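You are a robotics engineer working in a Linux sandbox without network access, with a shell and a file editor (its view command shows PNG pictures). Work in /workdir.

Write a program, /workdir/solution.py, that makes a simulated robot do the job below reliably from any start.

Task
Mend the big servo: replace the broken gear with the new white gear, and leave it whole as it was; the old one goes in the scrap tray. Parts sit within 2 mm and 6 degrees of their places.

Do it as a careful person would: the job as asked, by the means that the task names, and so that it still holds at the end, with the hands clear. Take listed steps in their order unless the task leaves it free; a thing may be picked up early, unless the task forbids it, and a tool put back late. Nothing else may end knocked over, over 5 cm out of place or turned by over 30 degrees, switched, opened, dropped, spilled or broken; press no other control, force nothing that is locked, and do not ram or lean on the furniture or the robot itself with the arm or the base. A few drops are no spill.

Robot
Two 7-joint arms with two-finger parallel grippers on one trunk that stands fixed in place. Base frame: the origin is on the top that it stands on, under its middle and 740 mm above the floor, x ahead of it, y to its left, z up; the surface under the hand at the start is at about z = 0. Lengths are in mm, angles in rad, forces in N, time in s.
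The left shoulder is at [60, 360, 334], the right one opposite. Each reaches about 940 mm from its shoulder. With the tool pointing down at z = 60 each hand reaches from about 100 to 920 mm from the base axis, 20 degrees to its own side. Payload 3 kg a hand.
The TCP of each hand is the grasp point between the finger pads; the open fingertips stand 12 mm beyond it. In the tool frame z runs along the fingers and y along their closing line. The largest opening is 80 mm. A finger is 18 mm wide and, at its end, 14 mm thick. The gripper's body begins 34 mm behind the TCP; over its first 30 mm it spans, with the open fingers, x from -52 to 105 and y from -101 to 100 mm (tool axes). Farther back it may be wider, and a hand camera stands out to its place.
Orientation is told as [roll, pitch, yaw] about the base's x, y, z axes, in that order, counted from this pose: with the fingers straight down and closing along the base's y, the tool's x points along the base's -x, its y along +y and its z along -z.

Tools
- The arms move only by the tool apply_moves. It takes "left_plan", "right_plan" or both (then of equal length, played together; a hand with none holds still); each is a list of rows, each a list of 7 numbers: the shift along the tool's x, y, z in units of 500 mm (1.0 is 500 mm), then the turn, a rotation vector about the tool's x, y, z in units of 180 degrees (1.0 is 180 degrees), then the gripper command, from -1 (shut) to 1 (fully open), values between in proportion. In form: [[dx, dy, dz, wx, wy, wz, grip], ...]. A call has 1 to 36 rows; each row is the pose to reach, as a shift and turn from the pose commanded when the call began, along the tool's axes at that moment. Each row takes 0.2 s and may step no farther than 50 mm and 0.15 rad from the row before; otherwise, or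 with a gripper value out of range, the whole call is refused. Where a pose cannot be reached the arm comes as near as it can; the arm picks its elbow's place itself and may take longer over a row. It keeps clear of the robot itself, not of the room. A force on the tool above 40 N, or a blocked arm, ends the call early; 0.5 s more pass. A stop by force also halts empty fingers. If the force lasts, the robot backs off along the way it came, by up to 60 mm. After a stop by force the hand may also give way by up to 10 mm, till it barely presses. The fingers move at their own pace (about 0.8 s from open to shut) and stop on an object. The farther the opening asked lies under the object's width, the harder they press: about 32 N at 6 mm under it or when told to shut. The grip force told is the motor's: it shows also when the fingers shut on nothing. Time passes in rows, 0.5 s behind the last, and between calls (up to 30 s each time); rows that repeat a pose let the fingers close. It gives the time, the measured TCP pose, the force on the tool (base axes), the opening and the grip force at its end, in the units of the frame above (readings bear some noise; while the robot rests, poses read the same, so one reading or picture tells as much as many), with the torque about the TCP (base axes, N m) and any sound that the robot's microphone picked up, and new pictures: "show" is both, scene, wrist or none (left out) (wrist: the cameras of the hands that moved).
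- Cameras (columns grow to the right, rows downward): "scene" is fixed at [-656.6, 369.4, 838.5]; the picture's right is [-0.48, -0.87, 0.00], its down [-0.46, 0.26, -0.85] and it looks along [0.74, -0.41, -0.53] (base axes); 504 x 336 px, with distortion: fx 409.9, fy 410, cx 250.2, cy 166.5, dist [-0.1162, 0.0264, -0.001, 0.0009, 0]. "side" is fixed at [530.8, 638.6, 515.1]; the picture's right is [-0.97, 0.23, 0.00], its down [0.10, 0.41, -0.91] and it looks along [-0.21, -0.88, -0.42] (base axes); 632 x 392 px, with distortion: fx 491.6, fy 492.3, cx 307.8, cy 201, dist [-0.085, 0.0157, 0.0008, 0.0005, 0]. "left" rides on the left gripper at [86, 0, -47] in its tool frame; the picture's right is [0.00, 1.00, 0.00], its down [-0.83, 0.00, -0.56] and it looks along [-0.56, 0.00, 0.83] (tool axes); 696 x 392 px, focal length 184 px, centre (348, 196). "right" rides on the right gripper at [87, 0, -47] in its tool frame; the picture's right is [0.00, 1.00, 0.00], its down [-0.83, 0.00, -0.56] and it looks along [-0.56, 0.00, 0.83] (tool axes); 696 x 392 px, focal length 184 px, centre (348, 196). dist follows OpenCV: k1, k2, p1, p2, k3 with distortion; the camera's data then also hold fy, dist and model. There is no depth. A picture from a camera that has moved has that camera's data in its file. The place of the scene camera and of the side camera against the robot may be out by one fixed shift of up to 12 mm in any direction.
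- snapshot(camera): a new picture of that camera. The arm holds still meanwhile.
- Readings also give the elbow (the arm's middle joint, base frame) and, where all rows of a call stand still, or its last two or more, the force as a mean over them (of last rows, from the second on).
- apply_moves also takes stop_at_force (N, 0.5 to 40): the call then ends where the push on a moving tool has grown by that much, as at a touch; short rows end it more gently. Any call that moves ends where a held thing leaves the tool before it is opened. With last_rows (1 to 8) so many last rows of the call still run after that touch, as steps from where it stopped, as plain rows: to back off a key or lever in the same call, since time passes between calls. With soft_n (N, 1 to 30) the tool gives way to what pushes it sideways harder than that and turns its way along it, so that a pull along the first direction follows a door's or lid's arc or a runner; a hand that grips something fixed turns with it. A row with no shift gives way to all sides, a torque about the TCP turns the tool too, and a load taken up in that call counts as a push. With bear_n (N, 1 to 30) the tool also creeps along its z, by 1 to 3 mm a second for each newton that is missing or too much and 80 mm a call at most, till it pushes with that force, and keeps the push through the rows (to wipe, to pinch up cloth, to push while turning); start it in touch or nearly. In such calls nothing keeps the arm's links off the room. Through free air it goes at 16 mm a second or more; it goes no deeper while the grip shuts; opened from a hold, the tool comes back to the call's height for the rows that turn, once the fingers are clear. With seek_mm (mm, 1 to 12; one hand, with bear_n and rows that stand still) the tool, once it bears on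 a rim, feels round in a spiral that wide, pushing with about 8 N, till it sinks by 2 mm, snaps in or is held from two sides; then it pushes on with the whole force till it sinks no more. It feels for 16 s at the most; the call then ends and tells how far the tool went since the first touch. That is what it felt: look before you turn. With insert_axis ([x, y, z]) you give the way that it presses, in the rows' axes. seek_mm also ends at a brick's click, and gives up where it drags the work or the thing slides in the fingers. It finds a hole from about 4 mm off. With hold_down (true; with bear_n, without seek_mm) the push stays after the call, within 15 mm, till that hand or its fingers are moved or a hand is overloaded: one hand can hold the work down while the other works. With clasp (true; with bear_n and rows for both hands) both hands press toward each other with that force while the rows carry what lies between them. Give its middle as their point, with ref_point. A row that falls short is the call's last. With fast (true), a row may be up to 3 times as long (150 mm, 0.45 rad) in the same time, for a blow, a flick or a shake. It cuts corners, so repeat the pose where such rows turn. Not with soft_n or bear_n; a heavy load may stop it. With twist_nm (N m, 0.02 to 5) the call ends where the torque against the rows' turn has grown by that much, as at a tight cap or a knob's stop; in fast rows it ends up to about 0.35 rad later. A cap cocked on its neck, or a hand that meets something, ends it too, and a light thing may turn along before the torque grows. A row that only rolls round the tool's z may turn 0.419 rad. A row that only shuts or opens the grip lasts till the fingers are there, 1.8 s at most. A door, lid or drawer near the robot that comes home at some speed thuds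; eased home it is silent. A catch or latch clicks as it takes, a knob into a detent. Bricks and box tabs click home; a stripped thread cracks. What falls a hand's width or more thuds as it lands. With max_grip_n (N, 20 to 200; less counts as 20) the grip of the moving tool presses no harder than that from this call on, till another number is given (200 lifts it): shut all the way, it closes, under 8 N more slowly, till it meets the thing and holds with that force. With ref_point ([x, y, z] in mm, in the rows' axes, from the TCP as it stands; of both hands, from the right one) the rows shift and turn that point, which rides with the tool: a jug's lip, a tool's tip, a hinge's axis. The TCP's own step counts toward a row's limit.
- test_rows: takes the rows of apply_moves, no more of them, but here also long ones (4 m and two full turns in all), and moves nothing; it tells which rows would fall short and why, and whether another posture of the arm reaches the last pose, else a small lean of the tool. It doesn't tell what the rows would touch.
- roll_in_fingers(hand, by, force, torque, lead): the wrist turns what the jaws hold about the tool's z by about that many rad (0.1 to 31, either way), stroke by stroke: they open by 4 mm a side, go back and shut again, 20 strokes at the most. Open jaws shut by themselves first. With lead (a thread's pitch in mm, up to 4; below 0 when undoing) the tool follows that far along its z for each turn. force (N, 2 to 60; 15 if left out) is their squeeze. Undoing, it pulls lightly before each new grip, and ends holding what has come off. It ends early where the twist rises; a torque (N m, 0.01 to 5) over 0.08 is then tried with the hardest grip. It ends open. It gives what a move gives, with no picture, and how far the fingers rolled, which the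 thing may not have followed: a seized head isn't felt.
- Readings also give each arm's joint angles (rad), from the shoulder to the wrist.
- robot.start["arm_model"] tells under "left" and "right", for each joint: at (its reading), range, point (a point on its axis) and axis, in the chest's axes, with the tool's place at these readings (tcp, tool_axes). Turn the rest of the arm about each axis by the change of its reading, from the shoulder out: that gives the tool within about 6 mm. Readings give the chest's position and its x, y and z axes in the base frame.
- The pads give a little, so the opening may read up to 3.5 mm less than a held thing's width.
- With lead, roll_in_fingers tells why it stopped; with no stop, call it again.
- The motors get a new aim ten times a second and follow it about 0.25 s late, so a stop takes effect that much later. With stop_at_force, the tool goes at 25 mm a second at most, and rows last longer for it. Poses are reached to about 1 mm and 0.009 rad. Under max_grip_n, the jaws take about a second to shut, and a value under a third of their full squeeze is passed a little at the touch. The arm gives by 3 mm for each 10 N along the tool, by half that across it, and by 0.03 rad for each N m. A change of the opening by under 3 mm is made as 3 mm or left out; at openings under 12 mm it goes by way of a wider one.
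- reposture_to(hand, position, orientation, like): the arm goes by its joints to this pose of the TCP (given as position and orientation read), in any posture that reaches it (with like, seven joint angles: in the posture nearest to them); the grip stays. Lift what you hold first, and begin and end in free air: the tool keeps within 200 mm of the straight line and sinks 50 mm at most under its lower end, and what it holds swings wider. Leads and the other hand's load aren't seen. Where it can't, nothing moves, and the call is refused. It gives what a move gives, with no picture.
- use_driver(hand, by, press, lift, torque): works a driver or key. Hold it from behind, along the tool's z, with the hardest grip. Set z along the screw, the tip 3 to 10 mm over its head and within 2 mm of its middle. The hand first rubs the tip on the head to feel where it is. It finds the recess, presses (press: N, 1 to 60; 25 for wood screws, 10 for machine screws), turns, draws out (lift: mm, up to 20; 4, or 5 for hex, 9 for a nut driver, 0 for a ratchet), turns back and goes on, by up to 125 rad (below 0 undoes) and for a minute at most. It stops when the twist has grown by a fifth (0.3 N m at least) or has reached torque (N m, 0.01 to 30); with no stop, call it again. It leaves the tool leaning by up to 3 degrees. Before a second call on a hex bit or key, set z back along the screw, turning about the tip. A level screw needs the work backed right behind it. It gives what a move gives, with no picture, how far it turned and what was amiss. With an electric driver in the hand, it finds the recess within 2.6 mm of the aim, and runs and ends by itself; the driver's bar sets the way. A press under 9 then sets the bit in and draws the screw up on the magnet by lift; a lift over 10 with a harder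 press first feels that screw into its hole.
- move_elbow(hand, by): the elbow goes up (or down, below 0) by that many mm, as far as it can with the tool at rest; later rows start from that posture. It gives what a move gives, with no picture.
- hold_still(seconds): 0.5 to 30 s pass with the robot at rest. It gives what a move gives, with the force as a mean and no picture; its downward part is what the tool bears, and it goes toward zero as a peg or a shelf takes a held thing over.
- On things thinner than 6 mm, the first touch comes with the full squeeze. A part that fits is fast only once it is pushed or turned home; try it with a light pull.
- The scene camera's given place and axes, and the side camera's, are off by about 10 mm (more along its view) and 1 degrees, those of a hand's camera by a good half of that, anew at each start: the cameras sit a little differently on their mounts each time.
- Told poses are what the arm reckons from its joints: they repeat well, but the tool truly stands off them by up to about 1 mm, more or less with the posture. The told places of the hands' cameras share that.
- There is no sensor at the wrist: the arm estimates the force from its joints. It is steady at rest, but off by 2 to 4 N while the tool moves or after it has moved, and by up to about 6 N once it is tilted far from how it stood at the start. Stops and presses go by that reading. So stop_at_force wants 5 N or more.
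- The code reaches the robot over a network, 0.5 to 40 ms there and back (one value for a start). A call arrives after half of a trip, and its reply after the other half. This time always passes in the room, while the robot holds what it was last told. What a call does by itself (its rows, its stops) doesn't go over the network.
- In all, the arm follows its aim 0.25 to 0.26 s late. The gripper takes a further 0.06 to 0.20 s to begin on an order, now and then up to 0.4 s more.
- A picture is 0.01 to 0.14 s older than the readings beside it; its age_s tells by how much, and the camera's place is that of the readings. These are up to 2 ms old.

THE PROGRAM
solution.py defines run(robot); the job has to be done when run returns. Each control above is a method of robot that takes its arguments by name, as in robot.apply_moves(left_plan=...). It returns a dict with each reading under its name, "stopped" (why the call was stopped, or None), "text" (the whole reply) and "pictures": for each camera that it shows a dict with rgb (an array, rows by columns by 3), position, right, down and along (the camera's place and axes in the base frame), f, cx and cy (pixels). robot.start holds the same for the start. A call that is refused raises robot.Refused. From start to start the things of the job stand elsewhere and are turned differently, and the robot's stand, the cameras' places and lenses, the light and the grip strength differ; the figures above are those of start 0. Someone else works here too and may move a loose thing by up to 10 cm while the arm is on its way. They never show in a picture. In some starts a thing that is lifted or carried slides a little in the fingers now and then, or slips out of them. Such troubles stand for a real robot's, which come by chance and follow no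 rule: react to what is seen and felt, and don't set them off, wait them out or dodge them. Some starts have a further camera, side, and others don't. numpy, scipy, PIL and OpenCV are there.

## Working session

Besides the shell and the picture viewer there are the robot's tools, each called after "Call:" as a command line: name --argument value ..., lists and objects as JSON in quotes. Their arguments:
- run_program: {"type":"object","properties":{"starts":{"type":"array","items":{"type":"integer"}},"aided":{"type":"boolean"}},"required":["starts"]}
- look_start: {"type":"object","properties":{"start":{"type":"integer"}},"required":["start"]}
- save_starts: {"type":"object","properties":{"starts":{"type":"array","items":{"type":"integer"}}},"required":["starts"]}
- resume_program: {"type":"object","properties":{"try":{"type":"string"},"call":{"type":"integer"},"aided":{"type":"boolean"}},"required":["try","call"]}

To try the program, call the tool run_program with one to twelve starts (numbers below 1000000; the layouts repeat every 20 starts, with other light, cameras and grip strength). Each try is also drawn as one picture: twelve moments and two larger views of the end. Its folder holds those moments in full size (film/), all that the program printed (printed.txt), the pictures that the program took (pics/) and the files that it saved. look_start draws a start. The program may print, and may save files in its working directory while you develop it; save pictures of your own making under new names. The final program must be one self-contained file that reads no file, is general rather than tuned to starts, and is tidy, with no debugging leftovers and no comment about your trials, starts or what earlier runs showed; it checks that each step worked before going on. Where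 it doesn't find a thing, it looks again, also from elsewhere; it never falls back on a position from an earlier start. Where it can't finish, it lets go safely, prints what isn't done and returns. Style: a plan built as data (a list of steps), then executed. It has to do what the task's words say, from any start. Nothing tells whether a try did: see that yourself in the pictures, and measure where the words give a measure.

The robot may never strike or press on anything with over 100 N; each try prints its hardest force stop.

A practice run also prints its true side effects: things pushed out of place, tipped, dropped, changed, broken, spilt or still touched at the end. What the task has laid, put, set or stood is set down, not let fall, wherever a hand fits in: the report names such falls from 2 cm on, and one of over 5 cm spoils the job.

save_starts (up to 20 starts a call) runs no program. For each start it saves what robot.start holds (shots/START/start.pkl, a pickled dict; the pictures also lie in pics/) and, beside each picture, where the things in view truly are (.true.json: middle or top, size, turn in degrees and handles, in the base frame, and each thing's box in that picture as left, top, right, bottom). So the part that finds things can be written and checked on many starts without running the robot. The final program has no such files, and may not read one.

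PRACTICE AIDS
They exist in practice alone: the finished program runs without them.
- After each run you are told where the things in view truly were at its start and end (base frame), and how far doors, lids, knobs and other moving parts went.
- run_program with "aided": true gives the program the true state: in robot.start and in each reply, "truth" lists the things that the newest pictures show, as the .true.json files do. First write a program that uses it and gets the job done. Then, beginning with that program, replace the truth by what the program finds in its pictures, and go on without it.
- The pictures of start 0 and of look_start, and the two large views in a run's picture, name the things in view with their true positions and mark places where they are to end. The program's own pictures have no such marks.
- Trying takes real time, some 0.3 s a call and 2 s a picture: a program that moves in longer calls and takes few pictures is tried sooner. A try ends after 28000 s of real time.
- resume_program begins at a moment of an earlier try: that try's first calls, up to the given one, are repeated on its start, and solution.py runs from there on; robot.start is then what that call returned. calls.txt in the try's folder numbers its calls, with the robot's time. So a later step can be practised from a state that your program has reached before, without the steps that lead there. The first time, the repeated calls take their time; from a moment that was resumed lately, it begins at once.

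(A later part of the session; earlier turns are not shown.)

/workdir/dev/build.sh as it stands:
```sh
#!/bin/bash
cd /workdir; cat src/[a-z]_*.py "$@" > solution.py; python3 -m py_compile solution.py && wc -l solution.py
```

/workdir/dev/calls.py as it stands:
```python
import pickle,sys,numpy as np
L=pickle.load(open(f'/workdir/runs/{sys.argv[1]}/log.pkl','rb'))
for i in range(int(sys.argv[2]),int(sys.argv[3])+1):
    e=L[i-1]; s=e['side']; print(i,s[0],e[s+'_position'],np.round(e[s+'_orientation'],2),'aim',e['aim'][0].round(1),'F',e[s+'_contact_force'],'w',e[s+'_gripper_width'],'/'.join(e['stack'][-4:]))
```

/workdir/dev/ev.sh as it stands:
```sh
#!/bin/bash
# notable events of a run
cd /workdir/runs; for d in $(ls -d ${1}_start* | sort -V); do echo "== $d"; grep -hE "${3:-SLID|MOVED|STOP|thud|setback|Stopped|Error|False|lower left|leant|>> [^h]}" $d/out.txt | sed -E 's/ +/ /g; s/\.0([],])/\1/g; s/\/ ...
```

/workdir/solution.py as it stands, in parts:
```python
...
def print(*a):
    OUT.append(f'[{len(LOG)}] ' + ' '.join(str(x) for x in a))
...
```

```bash
cd /workdir && sed -n 290,560p src/e_job.py; cat dev/hooks.py
```

```text
        """Close on a part and lift it clear."""
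        hand = self.hand
        self.go(raised(aim, HOVER))
        hand.set_jaws(opening)
        if not (hand.move(raised(aim, 14), 5.0, stop_at_force=10) and hand.settle(raised(aim, 12))
                and hand.lower(aim[0][Z]) < 2):
            raise Setback(f"the fingers do not get round the {part.name}")
        hand.set_jaws(0)
        if abs(hand.width - grip.width) > 2.5:
            raise Setback(f"the fingers missed the {part.name}")
        self.hold = Hold(part, grip, hand)
        lift = part.entry + 10 - part.seat if part.seated else HOVER
        part.seated = False
        if hand.rise(4, step=1.5):
            hand.rise(lift - 4, step=6)
        self.check_hold()

    def turn_over(self):
        """Pass the held part to the other hand, which takes it from the far side and so the right way up."""
        giver, taker, hold = self.hand, self.hands[OTHER[self.hand.side]], self.hold
        self.go(giver.hanging)
        taker.set_jaws(hold.grip.width + 20)
        if giver.tip_to(giver.facing):
            goal = giver.position + giver.axes @ [hold.offset[X], 0, FINGERTIP + 1], taker.facing[1]
            if taker.tip_to(backed(goal, 50)) and taker.move(backed(goal, 25), 8.0) and taker.settle(backed(goal, 24)) \
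                    and taker.move(backed(taker.aim, -24), 4.0, stop_at_force=10):
                taker.set_jaws(0)
            hold.part.upturned = abs(taker.width - hold.grip.width) > 2.5
            self.hand, leaver = (giver, taker) if hold.part.upturned else (taker, giver)
            leaver.set_jaws(hold.grip.width + 20)
            leaver.move(backed(leaver.aim, 50), 10.0)
            leaver.tip_to(leaver.resting)
        self.hand.tip_to(self.hand.hanging)

    def can_seat(self):
        """Whether the wrist can turn what it holds the right way round for the servo."""
        part = self.hold.part
        return not part.boxy or self.hand.comfortable(self.hold.aim_for(part.home))

    def fetch(self, part, side="right"):
        """End with a part upright in the given hand; the other hand brings it within reach if need be."""
        for _ in range(4):
            if not part.seated:
                self.locate(part)
            for leans, helper in itertools.product(((0,), LEANS), (side, OTHER[side])):
                self.use(helper)
                choice = self.choose_grip(part, leans)
                if choice:
                    break
            else:
                raise Setback(f"no hand gets at the {part.name}")
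            self.take(part, *choice)
            if helper == side and not self.hold.makeshift and self.can_seat():
                return
            self.shun(part.pose)
            if part.upturned and abs(self.hold.lean) < 0.1:
                self.turn_over()
            self.set_down(self.free_spot(self.hands[side]))
        raise Setback(f"the {part.name} does not come to lie level within reach")

    def let_go(self, pose):
        part, width = self.hold.part, self.hold.grip.width
        part.pose, self.hold = pose, None
        self.hand.set_jaws(width + 9)
        self.hand.rise(HOVER)

    def free_spot(self, *hands):
        """An aim that puts the held part on the bare table, well within reach and with room round it."""
        hand, hold, right = self.hand, self.hold, self.hands["right"]
        points = np.vstack([self.obstacles(), *(placed(part.shape, part.home) for part in self.parts.values())])
        tall = points[points[:, Z] > 40]
        size = np.ptp(hold.part.shape[:, X]) / 2
        spots = TABLE[::10, ::10][self.bare[::10, ::10] > size + 20]
        options = []
        for spot in spots[self.in_the_open(spots, 1.2) & ~within(spots, self.mat, MAT_SIZE)]:
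            apart, from_tall = (np.linalg.norm(near[:, :2] - spot[:2], axis=1).min() - size for near in (points, tall))
            leeway = min(each.leeway(spot) for each in (hand, right, *hands))
            from_left_arm = np.linalg.norm(spot[:2] - self.hands["left"].shoulder)
            ease = min(80, from_tall - 30, leeway - 35, spot[X] - 100, from_left_arm - 190)
            cost = 0.07 * np.linalg.norm(spot[:2] - hand.position[:2]) - ease - min(apart, 45)
            if apart > 25 and from_tall > 30 and leeway > 30:
                options += [(cost + 8 * abs(swing), spot, swing) for swing in SWINGS]
        for _, spot, swing in sorted(options, key=lambda option: option[0]):
            pose = level_pose(*spot, hold.part.home[YAW] + swing)
            pose[:3] = placed(np.array([-hold.part.grip.along, 0, 0]), pose)
            position, axes = hold.aim_for(pose)
            aim = np.r_[position[:2], max(hold.height, FINGERTIP + 0.7)], axes
            again = spot + hold.part.grip.height * UP, pointing(self.natural_yaw(hold.part, pose))
            if right.comfortable(again) and min(clearance(tall, each, 80) for each in (aim, again)) > ROOM \
                    and self.can_sink_to(aim):
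                return aim
        raise Trouble(f"there is no free spot for the {hold.part.name}")

    def shun(self, pose):
        """Set nothing down near this place any more."""
        self.bare[np.linalg.norm(TABLE[..., :2] - pose[:2], axis=-1) < 50] = 0

    def set_down(self, aim):
        hand = self.hand
        self.go(raised(aim, HOVER))
        hand.move(raised(aim, 9), 5.0, stop_at_force=10)
        self.check_hold()
        left = hand.position[Z] - aim[0][Z]
        if left < 12:
            left = hand.lower(aim[0][Z])
        self.check_hold()
        pose = self.hold.pose_at((hand.position, hand.axes))
        if left > 6:
            self.shun(pose)
            raise Setback(f"something is in the way of the {self.hold.part.name}")
        self.let_go(pose)

    def recover(self):
        """After a setback: get the fingers clear, and empty."""
        hand = self.hand
        if self.hold is None:
            hand.set_jaws(max(hand.opening, min(hand.width + 14, 80)))
        hand.rise(40, step=8)
        self.check_hold()
        if self.hold:
            self.set_down(self.free_spot())

    def unload(self):
        """Where no free spot was found: let what is held down on whatever lies under it."""
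        if self.hold:
            self.hand.lower(self.hold.height)
            self.let_go(self.hold.pose_at(self.hand.aim))

    # -------- the steps

    def take_off(self, name):
        part = self.parts[name]
        self.fetch(part)
        self.set_down(self.free_spot())
        self.locate(part)
        if part.seated:
            raise Setback(f"the {name} is still on the servo")

    def tray_aims(self, part, hand):
        """The aims at which a hand puts a part in the tray, those with most room first."""
        points = self.obstacles(but=part)
        aims = [(point, pointing(self.tray[YAW] + yaw)) for yaw in np.radians(np.arange(0, 360, 15))
                for point in placed(lattice((0, -12, 12), (0, -8, 8), TRAY_FLOOR + part.grip.height), self.tray)]
        rooms = [(clearance(points, aim, part.grip.width + 9), aim) for aim in aims
                 if hand.comfortable(aim) and hand.leeway(aim[0]) > 25]
        return [aim for room, aim in sorted(rooms, key=lambda option: -option[0]) if room > 5]

    def in_tray(self, part):
        """Look where the tray stands, and whether a part lies in it."""
        self.use("right")
        self.hand.set_jaws(80)
        looks = (self.look_down(self.tray[:3], self.working_yaw + swing, (170, 200), (-0.15, 0.15))
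                 for swing in (0, 1.5, -1.5))
        if not any(self.find_tray(views) for views in looks):
            raise Setback("the tray is not in sight")
        if part.seated:
            return False
        self.locate(part)
        return within(part.pose[:3], self.tray, TRAY_FLOOR_SIZE)

    def scrap(self, name):
        part = self.parts[name]
        if self.in_tray(part):
            return
        self.fetch(part, "right" if self.tray_aims(part, self.hand) else "left")
        aim = next((aim for aim in self.tray_aims(part, self.hand) if self.can_sink_to(aim)), None)
        if aim is None:
            raise Setback("the hand does not reach into the tray")
        self.set_down(aim)
        if not self.in_tray(part):
            raise Setback(f"the {name} is not in the tray")

    def put_on(self, name):
        part, hand = self.parts[name], self.hands["right"]
        self.fetch(part)
        aim = self.hold.aim_for(part.home)
        if not part.boxy and (part.pattern is None or not self.can_sink_to(aim)):
            axes = pointing(self.working_yaw)
            aim = part.home[:3] - axes @ self.hold.offset, axes
        over = raised(aim, part.entry - part.seat + 5)
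        self.go(raised(over, 10))
        self.feel_on(part, aim, over)
        hand.relax()
        self.check_hold()
        self.let_go(part.home)
        hand.set_jaws(80)
        part.seated = self.sits(part)
        if not part.seated:
            raise Setback(f"the {name} does not sit in its place")

    def feel_on(self, part, aim, over):
        """Lower the held part on its pin, a little to one side or the other where it catches."""
        hand, stops = self.hand, []
        hand.heard = ""
        for along, across in FEELS:
            hand.settle((over[0] + axes_of(self.servo) @ [along, across, 0], over[1]))
            self.check_hold()
            left = hand.lower(aim[0][Z] + (1.5 if part.snaps else 0.3))
            # A part that has slid in the fingers comes home early, but at the same height each time.
            slid = left < min(6.5, part.entry - part.seat - 3) and any(abs(left - stop) < 0.6 for stop in stops)
            if (left < 3.5 or slid) and (not part.snaps or self.press_home()):
                return
            stops.append(left)
            hand.rise(over[0][Z] - hand.position[Z], step=5)
            self.check_hold()
        raise Setback(f"the {part.name} does not go on its pin")

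    def press_home(self):
        hand = self.hand
        for _ in range(12):
            if "snap" in hand.heard or hand.force[Z] > 32 or not hand.rise(-1.2, step=0.6):
                break
        return "snap" in hand.heard


PLAN = [
    ("survey the bench", Job.survey),
    ("find the white gear", Job.find_new, "white gear"),
    ("take the disc off", Job.take_off, "disc"),
    ("take the cover off", Job.take_off, "cover"),
    ("take the output gear off", Job.take_off, "output gear"),
    ("take the brass gear off", Job.take_off, "brass gear"),
    ("put the broken gear in the tray", Job.scrap, "broken gear"),
    ("put the white gear on", Job.put_on, "white gear"),
    ("put the brass gear back", Job.put_on, "brass gear"),
    ("put the output gear back", Job.put_on, "output gear"),
    ("put the cover back", Job.put_on, "cover"),
    ("put the disc back", Job.put_on, "disc"),
    ("see that the broken gear is still in the tray", Job.scrap, "broken gear"),
    ("clear the hands", Job.rest),
]
TRIES = 6


def insist(job, step, arguments):
    """Do a step, and again after each setback."""
    for attempt in range(TRIES):
        try:
            if attempt:
                job.recover()
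            return step(job, *arguments)
        except Setback as setback:
            print("setback:", setback)
    raise Trouble("too many setbacks")


def run(robot):
    job = Job(robot)
    for index, (title, step, *arguments) in enumerate(PLAN):
        try:
            insist(job, step, arguments)
        except Exception as trouble:    # whatever the cause, end with the hands empty and clear
            print(f"Stopped: {trouble}. Not done:", "; ".join(title for title, *_ in PLAN[index:]))
            for last_step in (job.recover, job.unload, job.rest):
                    last_step()
            return
    print("The servo is mended.")


# ======== practice hooks ========
import pickle, sys, time, traceback, builtins
NAMES = {'disc': 'servo disc', 'cover': 'gear cover'}
LOG = []
STD = ('time:', 'left_', 'right_', 'chest', 'head pan', 'left joints allow', 'right joints allow', 'stops so far', 'hardest press')
OUT = []; KEY = []
def print(*a):
    OUT.append(f'[{len(LOG)}] ' + ' '.join(str(x) for x in a))
def key(*a):
    print(*a); KEY.append(OUT[-1])
class Rec:
    def __init__(s, robot):
        s._r = robot; s.start = robot.start; s.Refused = robot.Refused; s.truth = {}; s.job = None; s.note(robot.start); s.rel = None; s.seen = {}; s.lastheld = {}
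    def note(s, r):
        for t in r.get('truth') or []:
            if 'centre' in t: s.truth[t['name']] = t
    def __getattr__(s, name):
        def call(**kw):
            r = getattr(s._r, name)(**kw)
            if name == 'test_rows':
                if 'every row' not in r['text']: print('      test', len(list(kw.values())[0]), r['text'][r['text'].find('(row'):].split(';')[0])
                return r
            old = dict(s.truth); s.note(r); j = s.job; r0 = r
            side = kw.get('hand') or kw.get('camera') or ('left' if 'left_plan' in kw else 'right'); hand = j.hands[side]
            if name == 'snapshot': r = {**hand.reply, 'stopped': None, **r}
            e = {k: v for k, v in r.items() if k not in ('pictures', 'text')}
            f = sys._getframe(1); st = []
            while f and f.f_code.co_name != 'insist':
                if f.f_code.co_name[0] != '<': st.append(f.f_code.co_name)
                f = f.f_back
            load = j.hold.part.name if j.hold else None
            e.update(call=name, stack=st[::-1], load=load, side=side, mount=hand.mount.copy(), aim=hand.aim,
                     poses={k: None if p.pose is None else p.pose.copy() for k, p in j.parts.items()},
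                     homes={k: p.home for k, p in j.parts.items()}, hold=j.hold and (j.hold.offset, j.hold.axes))
            e['pictures'] = {k: {**p, 'rgb': cv2.imencode('.png', p['rgb'])[1]} for k, p in (r.get('pictures') or {}).items()}
            LOG.append(e)
            for l in r['text'].split('\n'):
                if l and not l.startswith(STD) and name not in ('snapshot', 'move_elbow') and not l.startswith('stopped in'): print('   >>', l[:150])
            if name == 'reposture_to' and 0: print('   elbow', r[side + '_elbow'], 'off', (np.array(r[side + '_joint angles']) - kw['like']).round(2), (np.array(r[side + '_position']) - kw['position']).round(1), 'dt %.1f' % (r['time'] - LOG[-2]['time']), 'dev %.1f' % max(np.linalg.norm(hand.arm.skeleton(hand.joints + t * (np.array(r[side + '_joint angles']) - hand.joints))[2][0] - kw['position']) for t in (.3, .5, .7)))
            if r.get('stopped'): print('   STOP', r['stopped'].split(';')[0][-70:], r[side + '_position'], '/'.join(st[::-1]))
            held = NAMES.get(load, load)
            now = {t['name'] for t in r.get('truth') or []}
            for k, t in s.truth.items():
                if k in old and k != held and s.seen.get(k, 0) > s.lastheld.get(k, -1) and not (k == 'ball bearing' and held == 'output gear'):
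                    d = np.array(t['centre']) - old[k]['centre']
                    if np.abs(d).max() > 2 or abs(t['tilt'] - old[k]['tilt']) > 3: print('   MOVED', k, old[k]['centre'], '->', t['centre'], 'tilt', t['tilt'], 'tcp', r[side + '_position'], '/'.join(st[::-1]))
            for k in now: s.seen[k] = len(LOG)
            if held: s.lastheld[held] = len(LOG)
            if held == 'output gear': s.lastheld['ball bearing'] = len(LOG)
            if 'turn_over' in st: s.rel = None
            elif held in now:
                R = Rotation.from_euler('xyz', r[side + '_orientation']).as_matrix() @ TOOL_DOWN
                rel = np.r_[(np.array(s.truth[held]['centre']) - r[side + '_position']) @ R, s.truth[held]['tilt'] / 3]
                if s.rel is None: s.rel = rel
                if np.abs(rel - s.rel).max() > 1.6:
                    print('   SLID', held, s.rel.round(1), '->', rel.round(1), 'tilt', s.truth[held]['tilt'], 'tcp', r[side + '_position'], 'w', r[side + '_gripper_width'], '/'.join(st[::-1])); s.rel = rel
            elif held is None: s.rel = None
            return r0
        return call
_run, _init = run, Job.__init__
def init(self, robot):
    robot.job = self; self.rec = robot; _init(self, robot)
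Job.__init__ = init
def fmt(p): return None if p is None else '(%.1f %.1f %.1f | %.0f %.0f %.1f)' % (*p[:3], *np.degrees(p[3:]))
def wrapm(owner, name, after):
    f = getattr(owner, name) if owner else globals()[name]
    def g(*a, **k):
        r = f(*a, **k); after(r, *a); return r
    g.__code__ = g.__code__.replace(co_name='<w>')
    if owner: setattr(owner, name, g)
    else: globals()[name] = g
def tr(job, part):
    t = job.rec.truth.get(NAMES.get(part.name, part.name))
    if not t: return ''
    c = np.array(t['centre'][:2]) + (17 * np.array([math.cos(math.radians(t['yaw'])), math.sin(math.radians(t['yaw']))]) if part.boxy else 0)
    return 'true (%.0f %.0f %.0f | %d %.0f)' % (*c, t['foot_top_z'][0], t['tilt'], t['yaw'])
wrapm(Job, 'inspect', lambda r, j, p, g: print('  inspect', p.name, r, fmt(p.pose) if r else 'guess ' + fmt(g), tr(j, p)))
wrapm(Job, 'learn_mount', lambda r, j, v: print('  mount', j.hand.mount.round(3), fmt(j.servo), fmt(j.parts['disc'].home)))
wrapm(Job, 'take', lambda r, j, p, *a: print('  took', p.name, j.hand.side, 'w', j.hand.width, j.hold.offset.round(1)))
wrapm(Job, 'let_go', lambda r, j, p: print('  let go', fmt(p)))
wrapm(Job, 'find_tray', lambda r, j, v: print('  tray', r, len(v), fmt(j.tray)))
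wrapm(Job, 'sits', lambda r, j, p: print('  sits', p.name, r, tr(j, p)))
wrapm(Hand, 'lower', lambda r, h, z: r and print('  lower left %.1f' % r, h.position, h.force))
wrapm(View, 'find_mark', lambda r, v, m, w, n, reach: reach == 6 and print('  mark', (r[0] - n).round(1), round(r[1], 2)))
_insist = insist
def insist(job, step, arguments):
    print(step.__name__, *arguments)
    try: return _insist(job, step, arguments)
    except Trouble: raise
    except Exception: print('Error', traceback.format_exc()[-900:]); raise
def run(robot):
    rec = Rec(robot); t0 = time.process_time()
    try: _run(rec)
    except Exception: print(traceback.format_exc()[-900:])
    pickle.dump(LOG, open('log.pkl', 'wb'))
    open('out.txt', 'w').write('\n'.join(OUT) + '\n')
    builtins.print('calls', len(LOG), 'cpu %.0f' % (time.process_time() - t0), 'setbacks', sum('setback:' in l for l in OUT), '|', OUT[-1][-300:])
```

```bash
cd /workdir && dev/build.sh dev/hooks.py && cat dev/e.sh
```

```text
1420 solution.py
#!/bin/bash
/workdir/dev/ev.sh $1 ${2:-8} 'MOVED.*\] -> .*tilt|STOP|setback|Stopped|Error|inspect.*False|sits.*False|lower left [3-9]|leant|>> [^h]|DROP' | grep -v "ball bearing" | sed -E 's/stopped in row [0-9]+ \((.)[a-z]* hand\): the held thing//' | awk '/^==/{h=$2; next} {if(h){print "== " h; h=""} print}'
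```

Call:
run_program --starts '[170,171,172,173,174,175,176,177,178,179,180,181]' --aided true

```text
start 170: the program ran to its end; ended at 518 s after 545 calls; force stops 1, the hardest at 40 N; side effects: none; picture: runs/035_start170/film.png
truly, at the start (base frame, mm): white gear middle [183.0, 217.0, 11.0], turned -105.0 degrees; gear cover middle [203.0, 50.0, 63.0], turned -90.0 degrees; servo disc middle [203.0, 33.0, 84.0], turned -90.0 degrees; scrap tray top [310.0, -43.0, 4.0], turned -68.0 degrees; servo leaflet middle [507.0, -69.0, 133.0], turned -96.0 degrees; number six rib middle [437.0, 483.0, 18.0], turned -180.0 degrees; number three rib middle [404.0, 476.0, 18.0], turned 180.0 degrees; number eight rib middle [371.0, 487.0, 18.0], turned -180.0 degrees; number one rib middle [338.0, 471.0, 18.0], turned 180.0 degrees; number five rib middle [305.0, 480.0, 18.0], turned -180.0 degrees; number nine rib middle [272.0, 489.0, 18.0], turned -180.0 degrees; wing leaflet middle [562.0, 780.0, 133.0], turned -90.0 degrees; number two rib middle [239.0, 474.0, 18.0], turned -180.0 degrees
truly, at the end (base frame, mm): white gear middle [203.0, 33.0, 58.0], turned -106.0 degrees; gear cover middle [203.0, 50.0, 63.0], turned -90.0 degrees; servo disc middle [203.0, 33.0, 84.0], turned -90.0 degrees; broken gear middle [319.0, -39.0, 9.0], turned -156.0 degrees; scrap tray top [310.0, -43.0, 4.0], turned -68.0 degrees
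calls 431 cpu 8 setbacks 0 | [431] The servo is mended.

start 171: the program ran to its end; ended at 512 s after 542 calls; force stops 0; side effects: none; picture: runs/035_start171/film.png
truly, at the start (base frame, mm): white gear middle [254.0, 210.0, 11.0], turned -113.0 degrees; gear cover middle [253.0, 50.0, 63.0], turned -90.0 degrees; servo disc middle [253.0, 33.0, 84.0], turned -90.0 degrees; scrap tray top [317.0, -134.0, 4.0], turned -78.0 degrees; servo leaflet middle [519.0, -68.0, 133.0], turned -101.0 degrees; scrap tray middle [317.0, -134.0, 10.0], turned -78.0 degrees; number six rib middle [487.0, 483.0, 18.0], turned -180.0 degrees; number three rib middle [454.0, 476.0, 18.0], turned 180.0 degrees; number eight rib middle [421.0, 487.0, 18.0], turned -180.0 degrees
truly, at the end (base frame, mm): white gear middle [253.0, 33.0, 58.0], turned -106.0 degrees; gear cover middle [253.0, 50.0, 63.0], turned -90.0 degrees; servo disc middle [253.0, 33.0, 84.0], turned -90.0 degrees; broken gear middle [318.0, -134.0, 9.0], turned -168.0 degrees; scrap tray top [317.0, -134.0, 4.0], turned -78.0 degrees
calls 426 cpu 8 setbacks 0 | [426] The servo is mended.

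start 172: the program ran to its end; ended at 585 s after 606 calls; force stops 0; side effects: none; picture: runs/035_start172/film.png
truly, at the start (base frame, mm): white gear middle [304.0, 239.0, 15.0], turned -84.0 degrees; gear cover middle [253.0, 50.0, 63.0], turned -90.0 degrees; servo disc middle [253.0, 33.0, 84.0], turned -90.0 degrees; scrap tray top [337.0, -43.0, 4.0], turned -151.0 degrees; servo leaflet middle [537.0, 100.0, 133.0], turned -95.0 degrees; number three rib middle [454.0, 476.0, 18.0], turned -180.0 degrees; number six rib middle [487.0, 483.0, 18.0], turned -180.0 degrees; number one rib middle [388.0, 472.0, 18.0], turned -180.0 degrees; number eight rib middle [421.0, 487.0, 18.0], turned -180.0 degrees; number five rib middle [355.0, 481.0, 18.0], turned -180.0 degrees; scrap tray middle [337.0, -43.0, 10.0], turned -151.0 degrees; number nine rib middle [322.0, 490.0, 18.0], turned -180.0 degrees; number two rib middle [289.0, 474.0, 18.0], turned -180.0 degrees; number seven rib middle [256.0, 485.0, 18.0], turned -180.0 degrees; number four rib middle [223.0, 478.0, 18.0], turned -180.0 degrees
truly, at the end (base frame, mm): white gear middle [253.0, 33.0, 58.0], turned -83.0 degrees; gear cover middle [253.0, 50.0, 63.0], turned -90.0 degrees; servo disc middle [253.0, 33.0, 84.0], turned -90.0 degrees; broken gear middle [334.0, -36.0, 9.0], turned -47.0 degrees; scrap tray top [337.0, -43.0, 4.0], turned -151.0 degrees
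calls 478 cpu 10 setbacks 0 | [478] The servo is mended.

start 173: the program ran to its end; ended at 652 s after 672 calls; force stops 0; side effects: none; picture: runs/035_start173/film.png
truly, at the start (base frame, mm): white gear middle [233.0, 222.0, 15.0], turned -77.0 degrees; gear cover middle [253.0, 50.0, 63.0], turned -90.0 degrees; servo disc middle [253.0, 33.0, 84.0], turned -90.0 degrees; scrap tray top [188.0, -119.0, 4.0], turned -80.0 degrees; servo leaflet middle [534.0, 105.0, 133.0], turned -105.0 degrees; number three rib middle [454.0, 476.0, 18.0], turned 180.0 degrees; number six rib middle [487.0, 483.0, 18.0], turned -180.0 degrees; number one rib middle [388.0, 471.0, 18.0], turned 180.0 degrees; number eight rib middle [421.0, 487.0, 18.0], turned -180.0 degrees; number five rib middle [355.0, 480.0, 18.0], turned -180.0 degrees; number nine rib middle [322.0, 489.0, 18.0], turned -180.0 degrees
truly, at the end (base frame, mm): white gear middle [253.0, 33.0, 58.0], turned -78.0 degrees; gear cover middle [253.0, 50.0, 63.0], turned -90.0 degrees; servo disc middle [253.0, 33.0, 84.0], turned -90.0 degrees; broken gear middle [189.0, -119.0, 9.0], turned -170.0 degrees; scrap tray top [188.0, -119.0, 4.0], turned -80.0 degrees
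calls 530 cpu 10 setbacks 1 | [530] The servo is mended.

start 174: the program ran to its end; ended at 761 s after 750 calls; force stops 0; side effects: none; picture: runs/035_start174/film.png
truly, at the start (base frame, mm): white gear middle [267.0, 232.0, 11.0], turned -102.0 degrees; gear cover middle [253.0, 50.0, 63.0], turned -90.0 degrees; servo disc middle [253.0, 33.0, 84.0], turned -90.0 degrees; scrap tray top [256.0, -114.0, 4.0], turned -64.0 degrees; servo leaflet middle [509.0, 36.0, 133.0], turned -96.0 degrees; number six rib middle [487.0, 483.0, 18.0], turned -180.0 degrees; number three rib middle [454.0, 476.0, 18.0], turned 180.0 degrees; number eight rib middle [421.0, 487.0, 18.0], turned -180.0 degrees
truly, at the end (base frame, mm): white gear middle [253.0, 33.0, 58.0], turned -40.0 degrees; gear cover middle [253.0, 50.0, 63.0], turned -90.0 degrees; servo disc middle [253.0, 33.0, 84.0], turned -180.0 degrees; broken gear middle [256.0, -114.0, 9.0], turned -155.0 degrees; scrap tray top [256.0, -114.0, 4.0], turned -64.0 degrees
calls 597 cpu 13 setbacks 1 | [597] The servo is mended.

start 175: the program ran to its end; ended at 603 s after 614 calls; force stops 0; side effects: none; picture: runs/035_start175/film.png
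truly, at the start (base frame, mm): white gear middle [243.0, 225.0, 15.0], turned -57.0 degrees; gear cover middle [253.0, 50.0, 63.0], turned -90.0 degrees; servo disc middle [253.0, 33.0, 84.0], turned -90.0 degrees; scrap tray top [241.0, -187.0, 4.0], turned -91.0 degrees; servo leaflet middle [517.0, -39.0, 133.0], turned -101.0 degrees; number six rib middle [487.0, 483.0, 18.0], turned -180.0 degrees; number three rib middle [454.0, 476.0, 18.0], turned 180.0 degrees; number eight rib middle [421.0, 487.0, 18.0], turned -180.0 degrees; number one rib middle [388.0, 471.0, 18.0], turned 180.0 degrees; number five rib middle [355.0, 480.0, 18.0], turned -180.0 degrees; scrap tray middle [241.0, -187.0, 10.0], turned -91.0 degrees; number nine rib middle [322.0, 489.0, 18.0], turned -180.0 degrees
truly, at the end (base frame, mm): white gear middle [253.0, 33.0, 58.0], turned -56.0 degrees; gear cover middle [253.0, 50.0, 63.0], turned -90.0 degrees; servo disc middle [253.0, 33.0, 84.0], turned -90.0 degrees; broken gear middle [241.0, -186.0, 9.0], turned 179.0 degrees; scrap tray top [241.0, -187.0, 4.0], turned -91.0 degrees
calls 493 cpu 10 setbacks 0 | [493] The servo is mended.

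start 176: the program ran to its end; ended at 622 s after 627 calls; force stops 0; side effects: none; picture: runs/035_start176/film.png
truly, at the start (base frame, mm): white gear middle [273.0, 236.0, 16.0], turned -88.0 degrees; gear cover middle [253.0, 50.0, 63.0], turned -90.0 degrees; servo disc middle [253.0, 33.0, 84.0], turned -90.0 degrees; scrap tray top [275.0, -108.0, 4.0], turned 162.0 degrees; number six rib middle [487.0, 483.0, 18.0], turned -180.0 degrees; number three rib middle [454.0, 476.0, 18.0], turned 180.0 degrees; number eight rib middle [421.0, 487.0, 18.0], turned -180.0 degrees; servo leaflet middle [477.0, 5.0, 133.0], turned -98.0 degrees; number one rib middle [388.0, 471.0, 18.0], turned 180.0 degrees; number five rib middle [355.0, 480.0, 18.0], turned -180.0 degrees; number nine rib middle [322.0, 489.0, 18.0], turned -180.0 degrees; number two rib middle [289.0, 474.0, 18.0], turned -180.0 degrees; number seven rib middle [256.0, 485.0, 18.0], turned -180.0 degrees
truly, at the end (base frame, mm): white gear middle [253.0, 33.0, 58.0], turned -86.0 degrees; gear cover middle [253.0, 50.0, 63.0], turned -90.0 degrees; servo disc middle [253.0, 33.0, 84.0], turned -90.0 degrees; broken gear middle [275.0, -109.0, 9.0], turned -153.0 degrees; scrap tray top [275.0, -108.0, 4.0], turned 162.0 degrees
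calls 498 cpu 12 setbacks 0 | [498] The servo is mended.

start 177: the program ran to its end; ended at 545 s after 546 calls; force stops 0; side effects: none; picture: runs/035_start177/film.png
truly, at the start (base frame, mm): white gear middle [280.0, 169.0, 11.0], turned -78.0 degrees; gear cover middle [203.0, 0.0, 63.0], turned -90.0 degrees; servo disc middle [203.0, -17.0, 84.0], turned -90.0 degrees; scrap tray top [192.0, -244.0, 4.0], turned -52.0 degrees; servo leaflet middle [471.0, -92.0, 133.0], turned -99.0 degrees; number six rib middle [437.0, 433.0, 18.0], turned -180.0 degrees; number three rib middle [404.0, 426.0, 18.0], turned -180.0 degrees
truly, at the end (base frame, mm): white gear middle [203.0, -17.0, 58.0], turned -70.0 degrees; gear cover middle [203.0, 0.0, 63.0], turned -90.0 degrees; servo disc middle [203.0, -17.0, 84.0], turned -90.0 degrees; broken gear middle [193.0, -244.0, 9.0], turned -143.0 degrees; scrap tray top [192.0, -244.0, 4.0], turned -52.0 degrees
calls 432 cpu 8 setbacks 0 | [432] The servo is mended.

start 178: the program ran to its end; ended at 593 s after 590 calls; force stops 0; side effects: none; picture: runs/035_start178/film.png
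truly, at the start (base frame, mm): white gear middle [204.0, 194.0, 11.0], turned -99.0 degrees; gear cover middle [203.0, 50.0, 63.0], turned -90.0 degrees; servo disc middle [203.0, 33.0, 84.0], turned -90.0 degrees; scrap tray top [108.0, -119.0, 4.0], turned -59.0 degrees; servo leaflet middle [488.0, -1.0, 133.0], turned -103.0 degrees; number six rib middle [437.0, 483.0, 18.0], turned -180.0 degrees; number three rib middle [404.0, 476.0, 18.0], turned 180.0 degrees; number eight rib middle [371.0, 487.0, 18.0], turned -180.0 degrees; number one rib middle [338.0, 471.0, 18.0], turned 180.0 degrees; number five rib middle [305.0, 480.0, 18.0], turned -180.0 degrees; number nine rib middle [272.0, 489.0, 18.0], turned -180.0 degrees; number two rib middle [239.0, 474.0, 18.0], turned -180.0 degrees
truly, at the end (base frame, mm): white gear middle [203.0, 33.0, 58.0], turned -43.0 degrees; gear cover middle [203.0, 50.0, 63.0], turned -90.0 degrees; servo disc middle [203.0, 33.0, 84.0], turned -90.0 degrees; broken gear middle [108.0, -118.0, 9.0], turned 163.0 degrees; scrap tray top [108.0, -119.0, 4.0], turned -59.0 degrees
calls 472 cpu 10 setbacks 0 | [472] The servo is mended.

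start 179: the program ran to its end; ended at 561 s after 568 calls; force stops 0; side effects: none; picture: runs/035_start179/film.png
truly, at the start (base frame, mm): white gear middle [259.0, 215.0, 11.0], turned -116.0 degrees; gear cover middle [253.0, 50.0, 63.0], turned -90.0 degrees; servo disc middle [253.0, 33.0, 84.0], turned -90.0 degrees; scrap tray top [293.0, -140.0, 4.0], turned -88.0 degrees; servo leaflet middle [526.0, -80.0, 133.0], turned -77.0 degrees; number six rib middle [487.0, 483.0, 18.0], turned -180.0 degrees; scrap tray middle [293.0, -140.0, 10.0], turned -88.0 degrees; number three rib middle [454.0, 476.0, 18.0], turned 180.0 degrees
truly, at the end (base frame, mm): white gear middle [253.0, 33.0, 58.0], turned -116.0 degrees; gear cover middle [253.0, 50.0, 63.0], turned -90.0 degrees; servo disc middle [253.0, 33.0, 84.0], turned -90.0 degrees; broken gear middle [293.0, -140.0, 9.0], turned 2.0 degrees; scrap tray top [293.0, -140.0, 4.0], turned -88.0 degrees
calls 452 cpu 9 setbacks 0 | [452] The servo is mended.

start 180: the program ran to its end; ended at 573 s after 580 calls; force stops 0; side effects: none; picture: runs/035_start180/film.png
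truly, at the start (base frame, mm): white gear middle [265.0, 83.0, 11.0], turned -77.0 degrees; gear cover middle [253.0, -50.0, 63.0], turned -90.0 degrees; servo disc middle [253.0, -67.0, 84.0], turned -90.0 degrees; scrap tray top [108.0, -111.0, 4.0], turned 113.0 degrees; servo leaflet middle [563.0, -43.0, 133.0], turned -73.0 degrees
truly, at the end (base frame, mm): white gear middle [253.0, -67.0, 58.0], turned -55.0 degrees; gear cover middle [253.0, -50.0, 63.0], turned -90.0 degrees; servo disc middle [253.0, -67.0, 84.0], turned -90.0 degrees; broken gear middle [108.0, -112.0, 9.0], turned 163.0 degrees; scrap tray top [108.0, -111.0, 4.0], turned 113.0 degrees; number six rib middle [487.0, 383.0, 18.0], turned -180.0 degrees; number three rib middle [454.0, 376.0, 18.0], turned 180.0 degrees
calls 447 cpu 10 setbacks 0 | [447] The servo is mended.

start 181: the program ran to its end; ended at 642 s after 667 calls; force stops 0; side effects: none; picture: runs/035_start181/film.png
truly, at the start (base frame, mm): white gear middle [263.0, 184.0, 11.0], turned -80.0 degrees; gear cover middle [253.0, 50.0, 63.0], turned -90.0 degrees; servo disc middle [253.0, 33.0, 84.0], turned -90.0 degrees; scrap tray top [256.0, -77.0, 4.0], turned 177.0 degrees; servo leaflet middle [539.0, 26.0, 133.0], turned -98.0 degrees; number six rib middle [487.0, 483.0, 18.0], turned -180.0 degrees; number three rib middle [454.0, 476.0, 18.0], turned 180.0 degrees
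truly, at the end (base frame, mm): white gear middle [253.0, 33.0, 58.0], turned -28.0 degrees; gear cover middle [253.0, 50.0, 63.0], turned -90.0 degrees; servo disc middle [253.0, 33.0, 84.0], turned -89.0 degrees; broken gear middle [256.0, -77.0, 9.0], turned -93.0 degrees; scrap tray top [256.0, -77.0, 4.0], turned 177.0 degrees
calls 534 cpu 10 setbacks 1 | [534] The servo is mended.
```

```bash
cd /workdir && dev/e.sh 035; grep -n "disc" runs/035_start174/out.txt | head -40; grep -n -B6 -A6 STOP runs/035_start170/out.txt | head -60
```

```text
== 035_start170
[219] STOP e tool passed its limit at 40 N (the readings are from after the stop) [182.7, 217.7, 22.4] put_on/fetch/take/set_jaws
== 035_start172
[205] inspect white gear False guess (301.3 240.5 9.7 | 2 25 90.1) true (304 239 5 | 24 -84)
== 035_start173
[476] sits disc False true (253 33 79 | 0 -82)
[476] setback: the disc does not sit in its place
[479] sits disc False true (253 33 79 | 0 -82)
== 035_start174
[342] MOVED gear cover [136, 119, 15] -> [158, 43, 14] tilt 0 tcp [163.5, 171.1, 78.7] put_on/fetch/locate/inspect/look_down
[345] inspect cover False guess (143.5 103.4 1.8 | 0 0 118.8) true (166 28 0 | 0 -61)
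[424] MOVED black gear [253, 52, 53] -> [253, 52, 53] tilt 4 tcp [252, 50.1, 77.2] put_on/feel_on/lower
[426] lower left 3.2 [252. 50.1 77.2] [ 0.3 -0.4 -0.2]
[428] MOVED black gear [253, 52, 53] -> [253, 52, 53] tilt 0 tcp [252, 50.3, 77] put_on/feel_on/press_home
[428] MOVED brass gear [253, 52, 63] -> [253, 52, 63] tilt 0 tcp [252, 50.3, 77] put_on/feel_on/press_home
[466] STOP  left the tool [398.8, -289.7, 48.9] put_on
[466] setback: the disc slipped from the fingers
== 035_start176
[245] MOVED servo disc [420, -299, 5] -> [436, -368, 5] tilt 0 tcp [433.1, -290.8, 61.5] put_on/fetch/locate/inspect/look_down
[432] inspect disc False guess (419.6 -299.1 -0.0 | 0 0 90.1) true (436 -368 0 | 0 -90)
== 035_start177
[363] lower left 3.3 [203.9 1. 76.2] [-0.2 3.7 2.1]
== 035_start178
[323] lower left 4.2 [203.1 33.2 92. ] [-0.1 -2.3 0.5]
[336] lower left 4.8 [203.3 34.1 92.5] [ 1. -1.1 2.2]
[349] lower left 4.7 [203.5 33. 92.2] [-2.8 0.2 3.1]
== 035_start180
[38] MOVED white gear [265, 83, 11] -> [247, 108, 11] tilt 0 tcp [282.9, -37.4, 103.9] find_new/locate/inspect/look_down
[43] inspect white gear False guess (52.0 277.6 0.0 | 0 0 90.1) true (247 108 6 | 0 -77)
== 035_start181
[390] lower left 3.8 [252.4 50.3 77.2] [-0.5 -0.7 1.9]
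[476] sits disc False true (253 33 79 | 0 -95)
[476] setback: the disc does not sit in its place
[479] sits disc False true (253 33 79 | 0 -95)
6:[39] take_off disc
8:[53]   took disc right w 33.2 [ 0.2  0.  14.6]
10:[69]   inspect disc True (419.1 -299.2 -0.8 | 0 0 90.0) true (420 -300 0 | 0 -90)
71:[442] put_on disc
72:[447]   inspect disc True (418.9 -299.1 0.2 | 0 0 89.7) true (420 -300 0 | 0 -90)
73:[465]   took disc right w 33.2 [ 0.2 -0.  13.4]
75:[466]    SLID servo disc [0.9 0.2 8.4 0.3] -> [ 28.4 -10.6  44.   60. ] tilt 180 tcp [398.8, -289.7, 48.9] w 0.0 put_on/go/travel/play
76:[466] setback: the disc slipped from the fingers
77:[474]   inspect disc False guess (398.7 -289.9 0.0 | 0 0 64.7) true (396 -320 0 | 180 40)
78:[481]   inspect disc True (395.1 -319.4 0.0 | 0 0 43.6) true (396 -320 0 | 180 40)
79:[496]   took disc right w 32.8 [ 0.6  0.  14. ]
81:[548]   inspect disc True (338.5 -61.1 0.3 | 0 0 2.0) true (339 -61 0 | 0 92)
82:[563]   took disc right w 33.2 [-0.5 -0.  13.7]
86:[585]   sits disc True true (253 33 79 | 0 -180)
28-[194]   tray True 2 (310.9 -42.3 0.0 | 0 0 112.1)
29-[198]   inspect broken gear True (319.4 -39.1 3.8 | 0 0 22.0) true (319 -39 4 | 0 -156)
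30-[198] put_on white gear
31-[202]   inspect white gear True (182.8 217.2 5.1 | 0 0 89.9) true (183 217 6 | 0 -105)
32-[202]       test 9 (row 5: the arm would meet the robot's body
33-[202]       test 8 (row 5: the arm would meet the robot's body
34:[219]    STOP e tool passed its limit at 40 N (the readings are from after the stop) [182.7, 217.7, 22.4] put_on/fetch/take/set_jaws/play
35-[221]   took white gear right w 10.3 [ 0.5 -0.  17.3]
36-[241]   let go (203.4 33.2 53.0 | 0 0 89.9)
37-[244]   mark [ 0.   0.2 -0. ] 0.99
38-[244]   sits white gear True true (203 33 53 | 0 -106)
39-[244] put_on brass gear
40-[248]   inspect brass gear True (199.8 -59.9 1.0 | 0 0 89.9) true (200 -60 0 | 0 -90)
```

```bash
cd /workdir && python3 dev/calls.py 035_start170 208 226; sed -n 215,225p runs/035_start170/calls.txt | cut -c1-250; python3 dev/calls.py 035_start178 315 356
```

```text
208 r [183.1, 217.4, 33.9] [0.   0.   1.57] aim [183.1 217.   33.9] F [-0.9, -1.2, 0.9] w 22.4 take/settle/move/play
209 r [183.0, 217.4, 34.0] [0.   0.   1.57] aim [183.1 216.8  34. ] F [-1.1, -1.0, 0.9] w 22.4 take/settle/move/play
210 r [182.0, 216.6, 33.8] [0.   0.   1.57] aim [182.8 216.7  34.3] F [-0.6, -0.8, 0.1] w 22.4 take/settle/move/play
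211 r [183.2, 217.5, 35.0] [0.   0.   1.57] aim [182.7 216.5  34.4] F [-0.6, -0.7, -0.1] w 22.4 take/settle/move/play
212 r [183.0, 217.3, 32.4] [0.   0.   1.57] aim [183.3 216.9  34.7] F [-0.7, -0.8, 0.5] w 22.4 lower/rise/move/play
213 r [182.8, 217.3, 29.9] [0.   0.   1.57] aim [183.3 216.9  32.6] F [-1.1, -0.5, 0.5] w 22.4 lower/rise/move/play
214 r [183.0, 217.5, 28.6] [0.   0.   1.57] aim [183.3 216.9  30.5] F [-1.0, 0.4, 0.5] w 22.4 lower/rise/move/play
215 r [183.0, 217.4, 26.3] [0.   0.   1.57] aim [183.3 216.9  28.4] F [-0.8, -0.7, 0.8] w 22.4 lower/rise/move/play
216 r [183.1, 217.2, 24.0] [0.   0.   1.57] aim [183.3 216.9  26.3] F [-0.4, -0.8, 0.1] w 22.4 lower/rise/move/play
217 r [183.1, 217.4, 22.3] [0.   0.   1.57] aim [183.3 216.9  24.2] F [-0.8, -0.1, 1.4] w 22.4 lower/rise/move/play
218 r [183.1, 217.3, 22.3] [0.   0.   1.57] aim [183.3 216.9  22.1] F [-0.8, 0.1, 1.7] w 22.4 lower/rise/move/play
219 r [182.7, 217.7, 22.4] [0.   0.   1.57] aim [183.3 216.9  21.9] F [-0.3, -2.2, 1.0] w 10.3 fetch/take/set_jaws/play
220 r [182.9, 217.5, 26.4] [0.   0.   1.57] aim [182.7 217.7  22.4] F [-0.9, -1.8, -0.7] w 10.3 take/rise/move/play
221 r [183.0, 217.5, 58.0] [0.   0.   1.57] aim [182.7 217.7  26.4] F [0.0, -0.2, -1.1] w 10.3 take/rise/move/play
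222 r [203.5, 33.5, 103.0] [0.   0.   1.57] aim [182.7 217.7  57.4] F [-0.2, 0.1, 0.9] w 10.3 put_on/go/travel/play
223 r [203.0, 34.2, 92.6] [0.   0.   1.57] aim [203.4  33.7 102.8] F [0.2, -1.1, 1.0] w 10.3 feel_on/settle/move/play
224 r [203.9, 33.3, 92.4] [0.   0.   1.57] aim [203.4  33.8  92.6] F [0.0, -0.7, 0.5] w 10.3 feel_on/settle/move/play
225 r [204.0, 33.4, 93.7] [0.   0.   1.57] aim [203.7  33.4  92.8] F [-0.1, -0.8, 0.5] w 10.3 feel_on/settle/move/play
226 r [203.1, 34.1, 92.3] [0.   0.   1.57] aim [203.3  33.7  93.1] F [0.6, -0.4, 0.8] w 10.3 feel_on/settle/move/play
215 203.2 s apply_moves
216 203.2 s snapshot
217 203.2 s test_rows
218 204.7 s apply_moves
219 204.7 s snapshot
220 204.8 s test_rows
221 206.5 s apply_moves
222 208.2 s apply_moves
223 209.7 s apply_moves
224 210.4 s apply_moves
225 211.1 s apply_moves
315 r [203.4, 33.5, 99.7] [0.   0.   1.57] aim [203.2  33.8 100.2] F [-0.5, 0.0, -0.3] w 6.1 feel_on/settle/move/play
316 r [203.4, 33.5, 100.5] [-0.    0.    1.57] aim [203.1  33.4  99.9] F [-0.1, 0.1, -0.8] w 6.1 feel_on/settle/move/play
317 r [203.3, 33.5, 99.1] [-0.    0.    1.57] aim [203.1  33.3 100.6] F [0.6, 0.5, -0.1] w 6.1 lower/rise/move/play
318 r [203.3, 32.8, 96.5] [0.   0.   1.57] aim [203.1  33.3  98.5] F [0.1, -0.2, -1.1] w 6.1 lower/rise/move/play
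319 r [203.3, 32.9, 94.1] [-0.    0.    1.57] aim [203.1  33.3  96.4] F [-0.3, -1.0, -0.5] w 6.1 lower/rise/move/play
320 r [203.3, 32.9, 93.0] [-0.    0.    1.57] aim [203.1  33.3  94.3] F [0.2, -1.4, -0.1] w 6.1 lower/rise/move/play
321 r [203.5, 32.8, 91.9] [-0.    0.    1.57] aim [203.1  33.3  92.2] F [0.1, -2.9, 2.6] w 6.1 lower/rise/move/play
322 r [203.1, 33.2, 91.6] [-0.    0.    1.57] aim [203.1  33.3  90.1] F [-0.1, -4.4, 5.4] w 5.8 lower/rise/move/play
323 r [203.1, 33.2, 92.0] [0.   0.   1.57] aim [203.1  33.3  89.1] F [-0.1, -2.3, 0.5] w 5.8 lower/rise/move/play
324 r [202.8, 33.1, 100.0] [0.   0.   1.57] aim [203.1  33.3  91.7] F [-0.2, -1.2, -2.2] w 6.1 feel_on/rise/move/play
325 r [203.3, 34.7, 101.1] [-0.    0.    1.57] aim [203.1  33.3 100.3] F [-0.2, -2.5, -1.5] w 6.1 feel_on/settle/move/play
326 r [203.3, 34.6, 101.1] [0.   0.   1.57] aim [203.7  34.5 100.9] F [-0.3, -2.4, -1.5] w 6.1 feel_on/settle/move/play
327 r [203.7, 33.9, 100.5] [0.   0.   1.57] aim [203.8  34.2 100.4] F [0.4, -1.3, -1.0] w 6.1 feel_on/settle/move/play
328 r [203.7, 34.0, 100.6] [-0.    0.    1.57] aim [203.8  33.9 100. ] F [0.3, -1.4, -1.1] w 6.1 feel_on/settle/move/play
329 r [203.7, 34.0, 100.5] [0.   0.   1.57] aim [203.6  34.2 100. ] F [0.3, -1.3, -1.1] w 6.1 feel_on/settle/move/play
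330 r [203.3, 34.1, 98.4] [0.   0.   1.57] aim [203.4  34.5 100. ] F [-0.2, -2.5, 1.9] w 6.1 lower/rise/move/play
331 r [203.3, 34.1, 95.6] [0.   0.   1.57] aim [203.4  34.5  97.9] F [0.4, -1.0, 0.3] w 6.1 lower/rise/move/play
332 r [203.4, 33.8, 93.5] [-0.    0.    1.57] aim [203.4  34.5  95.8] F [0.2, -1.3, 0.3] w 6.1 lower/rise/move/play
333 r [203.3, 34.1, 92.6] [0.   0.   1.57] aim [203.4  34.5  93.7] F [0.8, -1.0, 1.2] w 6.1 lower/rise/move/play
334 r [203.3, 34.1, 92.3] [-0.   -0.    1.57] aim [203.4  34.5  91.6] F [-0.1, -3.1, 7.2] w 6.1 lower/rise/move/play
335 r [203.3, 34.1, 92.2] [-0.   -0.    1.57] aim [203.4  34.5  89.5] F [-0.4, -4.3, 10.6] w 6.1 lower/rise/move/play
336 r [203.3, 34.1, 92.5] [0.   0.   1.57] aim [203.4  34.5  88.5] F [1.0, -1.1, 2.2] w 6.1 lower/rise/move/play
337 r [203.6, 34.0, 99.9] [-0.   -0.    1.57] aim [203.4  34.5  91.7] F [0.1, -0.6, -2.4] w 6.1 feel_on/rise/move/play
338 r [203.0, 32.5, 101.0] [-0.   -0.    1.57] aim [203.4  34.5  99.8] F [0.0, -0.6, -2.8] w 6.1 feel_on/settle/move/play
339 r [203.1, 32.5, 100.9] [-0.    0.    1.57] aim [203.1  32.9 100.4] F [-0.2, -0.9, -2.7] w 6.1 feel_on/settle/move/play
340 r [203.9, 33.1, 99.5] [0.   0.   1.57] aim [203.5  32.9 100.1] F [-0.2, -0.8, -1.1] w 6.1 feel_on/settle/move/play
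341 r [203.2, 32.5, 101.1] [-0.    0.    1.57] aim [203.7  32.9  99.8] F [-0.6, -0.7, -1.1] w 6.1 feel_on/settle/move/play
342 r [203.2, 32.5, 101.0] [0.   0.   1.57] aim [203.3  32.4 100.6] F [-0.6, -0.6, -1.1] w 6.1 feel_on/settle/move/play
343 r [203.3, 33.0, 98.8] [-0.   -0.    1.57] aim [203.5  32.4 100.2] F [-0.2, 0.8, 1.3] w 6.1 lower/rise/move/play
344 r [203.2, 32.8, 96.7] [ 0.   -0.    1.57] aim [203.5  32.4  98.1] F [-1.1, 2.3, 0.3] w 6.1 lower/rise/move/play
345 r [203.3, 32.9, 95.1] [ 0.   -0.    1.57] aim [203.5  32.4  96. ] F [-0.9, 2.3, -0.7] w 6.1 lower/rise/move/play
346 r [203.3, 33.0, 92.4] [ 0.   -0.    1.57] aim [203.5  32.4  93.9] F [-0.9, -0.7, -0.5] w 6.1 lower/rise/move/play
347 r [203.4, 33.0, 92.2] [ 0.   -0.    1.57] aim [203.5  32.4  91.8] F [-3.1, -0.4, 5.6] w 6.1 lower/rise/move/play
348 r [203.5, 33.1, 92.1] [ 0.   -0.    1.57] aim [203.5  32.4  89.7] F [-3.6, -1.6, 8.8] w 6.1 lower/rise/move/play
349 r [203.5, 33.0, 92.2] [ 0.   -0.    1.57] aim [203.5  32.4  88.7] F [-2.8, 0.2, 3.1] w 6.1 lower/rise/move/play
350 r [203.4, 33.1, 92.3] [ 0.   -0.    1.57] aim [203.5  32.4  91.3] F [-0.9, -1.1, 0.8] w 6.1 put_on/relax/move/play
351 r [203.4, 33.1, 92.3] [ 0.   -0.    1.57] aim [203.5  33.   92.2] F [-0.5, -1.2, 0.0] w 17.0 put_on/let_go/set_jaws/play
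352 r [203.7, 33.1, 127.8] [ 0.   -0.    1.57] aim [203.5  33.   92.2] F [0.3, -1.2, -3.4] w 17.0 let_go/rise/move/play
353 r [203.7, 33.0, 127.6] [ 0.   -0.    1.57] aim [203.5  33.  127.2] F [0.2, -1.2, -3.3] w 80.0 put_on/set_jaws/play
354 r [203.3, 101.6, 121.0] [ 0.   -0.    1.57] aim [203.5  33.  127.2] F [-1.0, -1.9, -0.5] w 80.0 look_down/go/travel/play
355 r [203.3, 101.6, 121.0] [ 0.   -0.    1.57] aim [203.2 101.4 121. ] F [-1.0, -1.9, -0.5] w 80.0 put_on/sits/look_down/look
356 r [433.7, -144.9, 286.5] [0.  0.  0.4] aim [203.2 101.4 121. ] F [-0.1, 0.2, -1.1] w 80.0 look_down/go/travel/play
```

```bash
cd /workdir && dev/build.sh && (python3 -m pyflakes solution.py 2>&1 | head -3); python3 - <<'E'
import ast,re,collections
src=open('solution.py').read(); t=ast.parse(src)
defs=set()
for n in ast.walk(t):
    if isinstance(n,(ast.FunctionDef,ast.ClassDef)): defs.add(n.name)
    elif isinstance(n,ast.Name) and isinstance(n.ctx,ast.Store): defs.add(n.id)
    elif isinstance(n,ast.Attribute) and isinstance(n.ctx,ast.Store): defs.add(n.attr)
    elif isinstance(n,ast.arg): defs.add(n.arg)
loads=collections.Counter()
for n in ast.walk(t):
    if isinstance(n,ast.Name) and isinstance(n.ctx,ast.Load): loads[n.id]+=1
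    elif isinstance(n,ast.Attribute) and isinstance(n.ctx,ast.Load): loads[n.attr]+=1
print('unused:',[d for d in defs if not loads[d]])
for f in ast.walk(t):
    if isinstance(f,ast.FunctionDef):
        st={n.id for n in ast.walk(f) if isinstance(n,ast.Name) and isinstance(n.ctx,ast.Store)}|{a.arg for a in f.args.args}
        ld={n.id for n in ast.walk(f) if isinstance(n,ast.Name) and isinstance(n.ctx,ast.Load)}
        u=st-ld-{'_','self'}
        if u: print(f.name,u)
print(max(map(len,src.split('\n'))), re.findall(r'.*(?:truth|open\(|pickle|debug|trial|start \d).*',src))
E
```

```text
1321 solution.py
python3.13: No module named pyflakes
unused: ['run', '__init__', '_']
patches {'count'}
__init__ {'z'}
120 ['    def in_the_open(self, points, shadow=0.0):', '        return patches((tint.strength(view.sample(TABLE)) > 0) & self.in_the_open(TABLE, 1.2), least, most)[:1]', '        places = places[(places == places.clip(TABLE[0, 0], TABLE[-1, -1])).all(1) & self.in_the_open(places)]', '                if score > 0.65 and self.in_the_open(guess[:3]) and not scrapped:', '        for spot in spots[self.in_the_open(spots, 1.2) & ~within(spots, self.mat, MAT_SIZE)]:']
```

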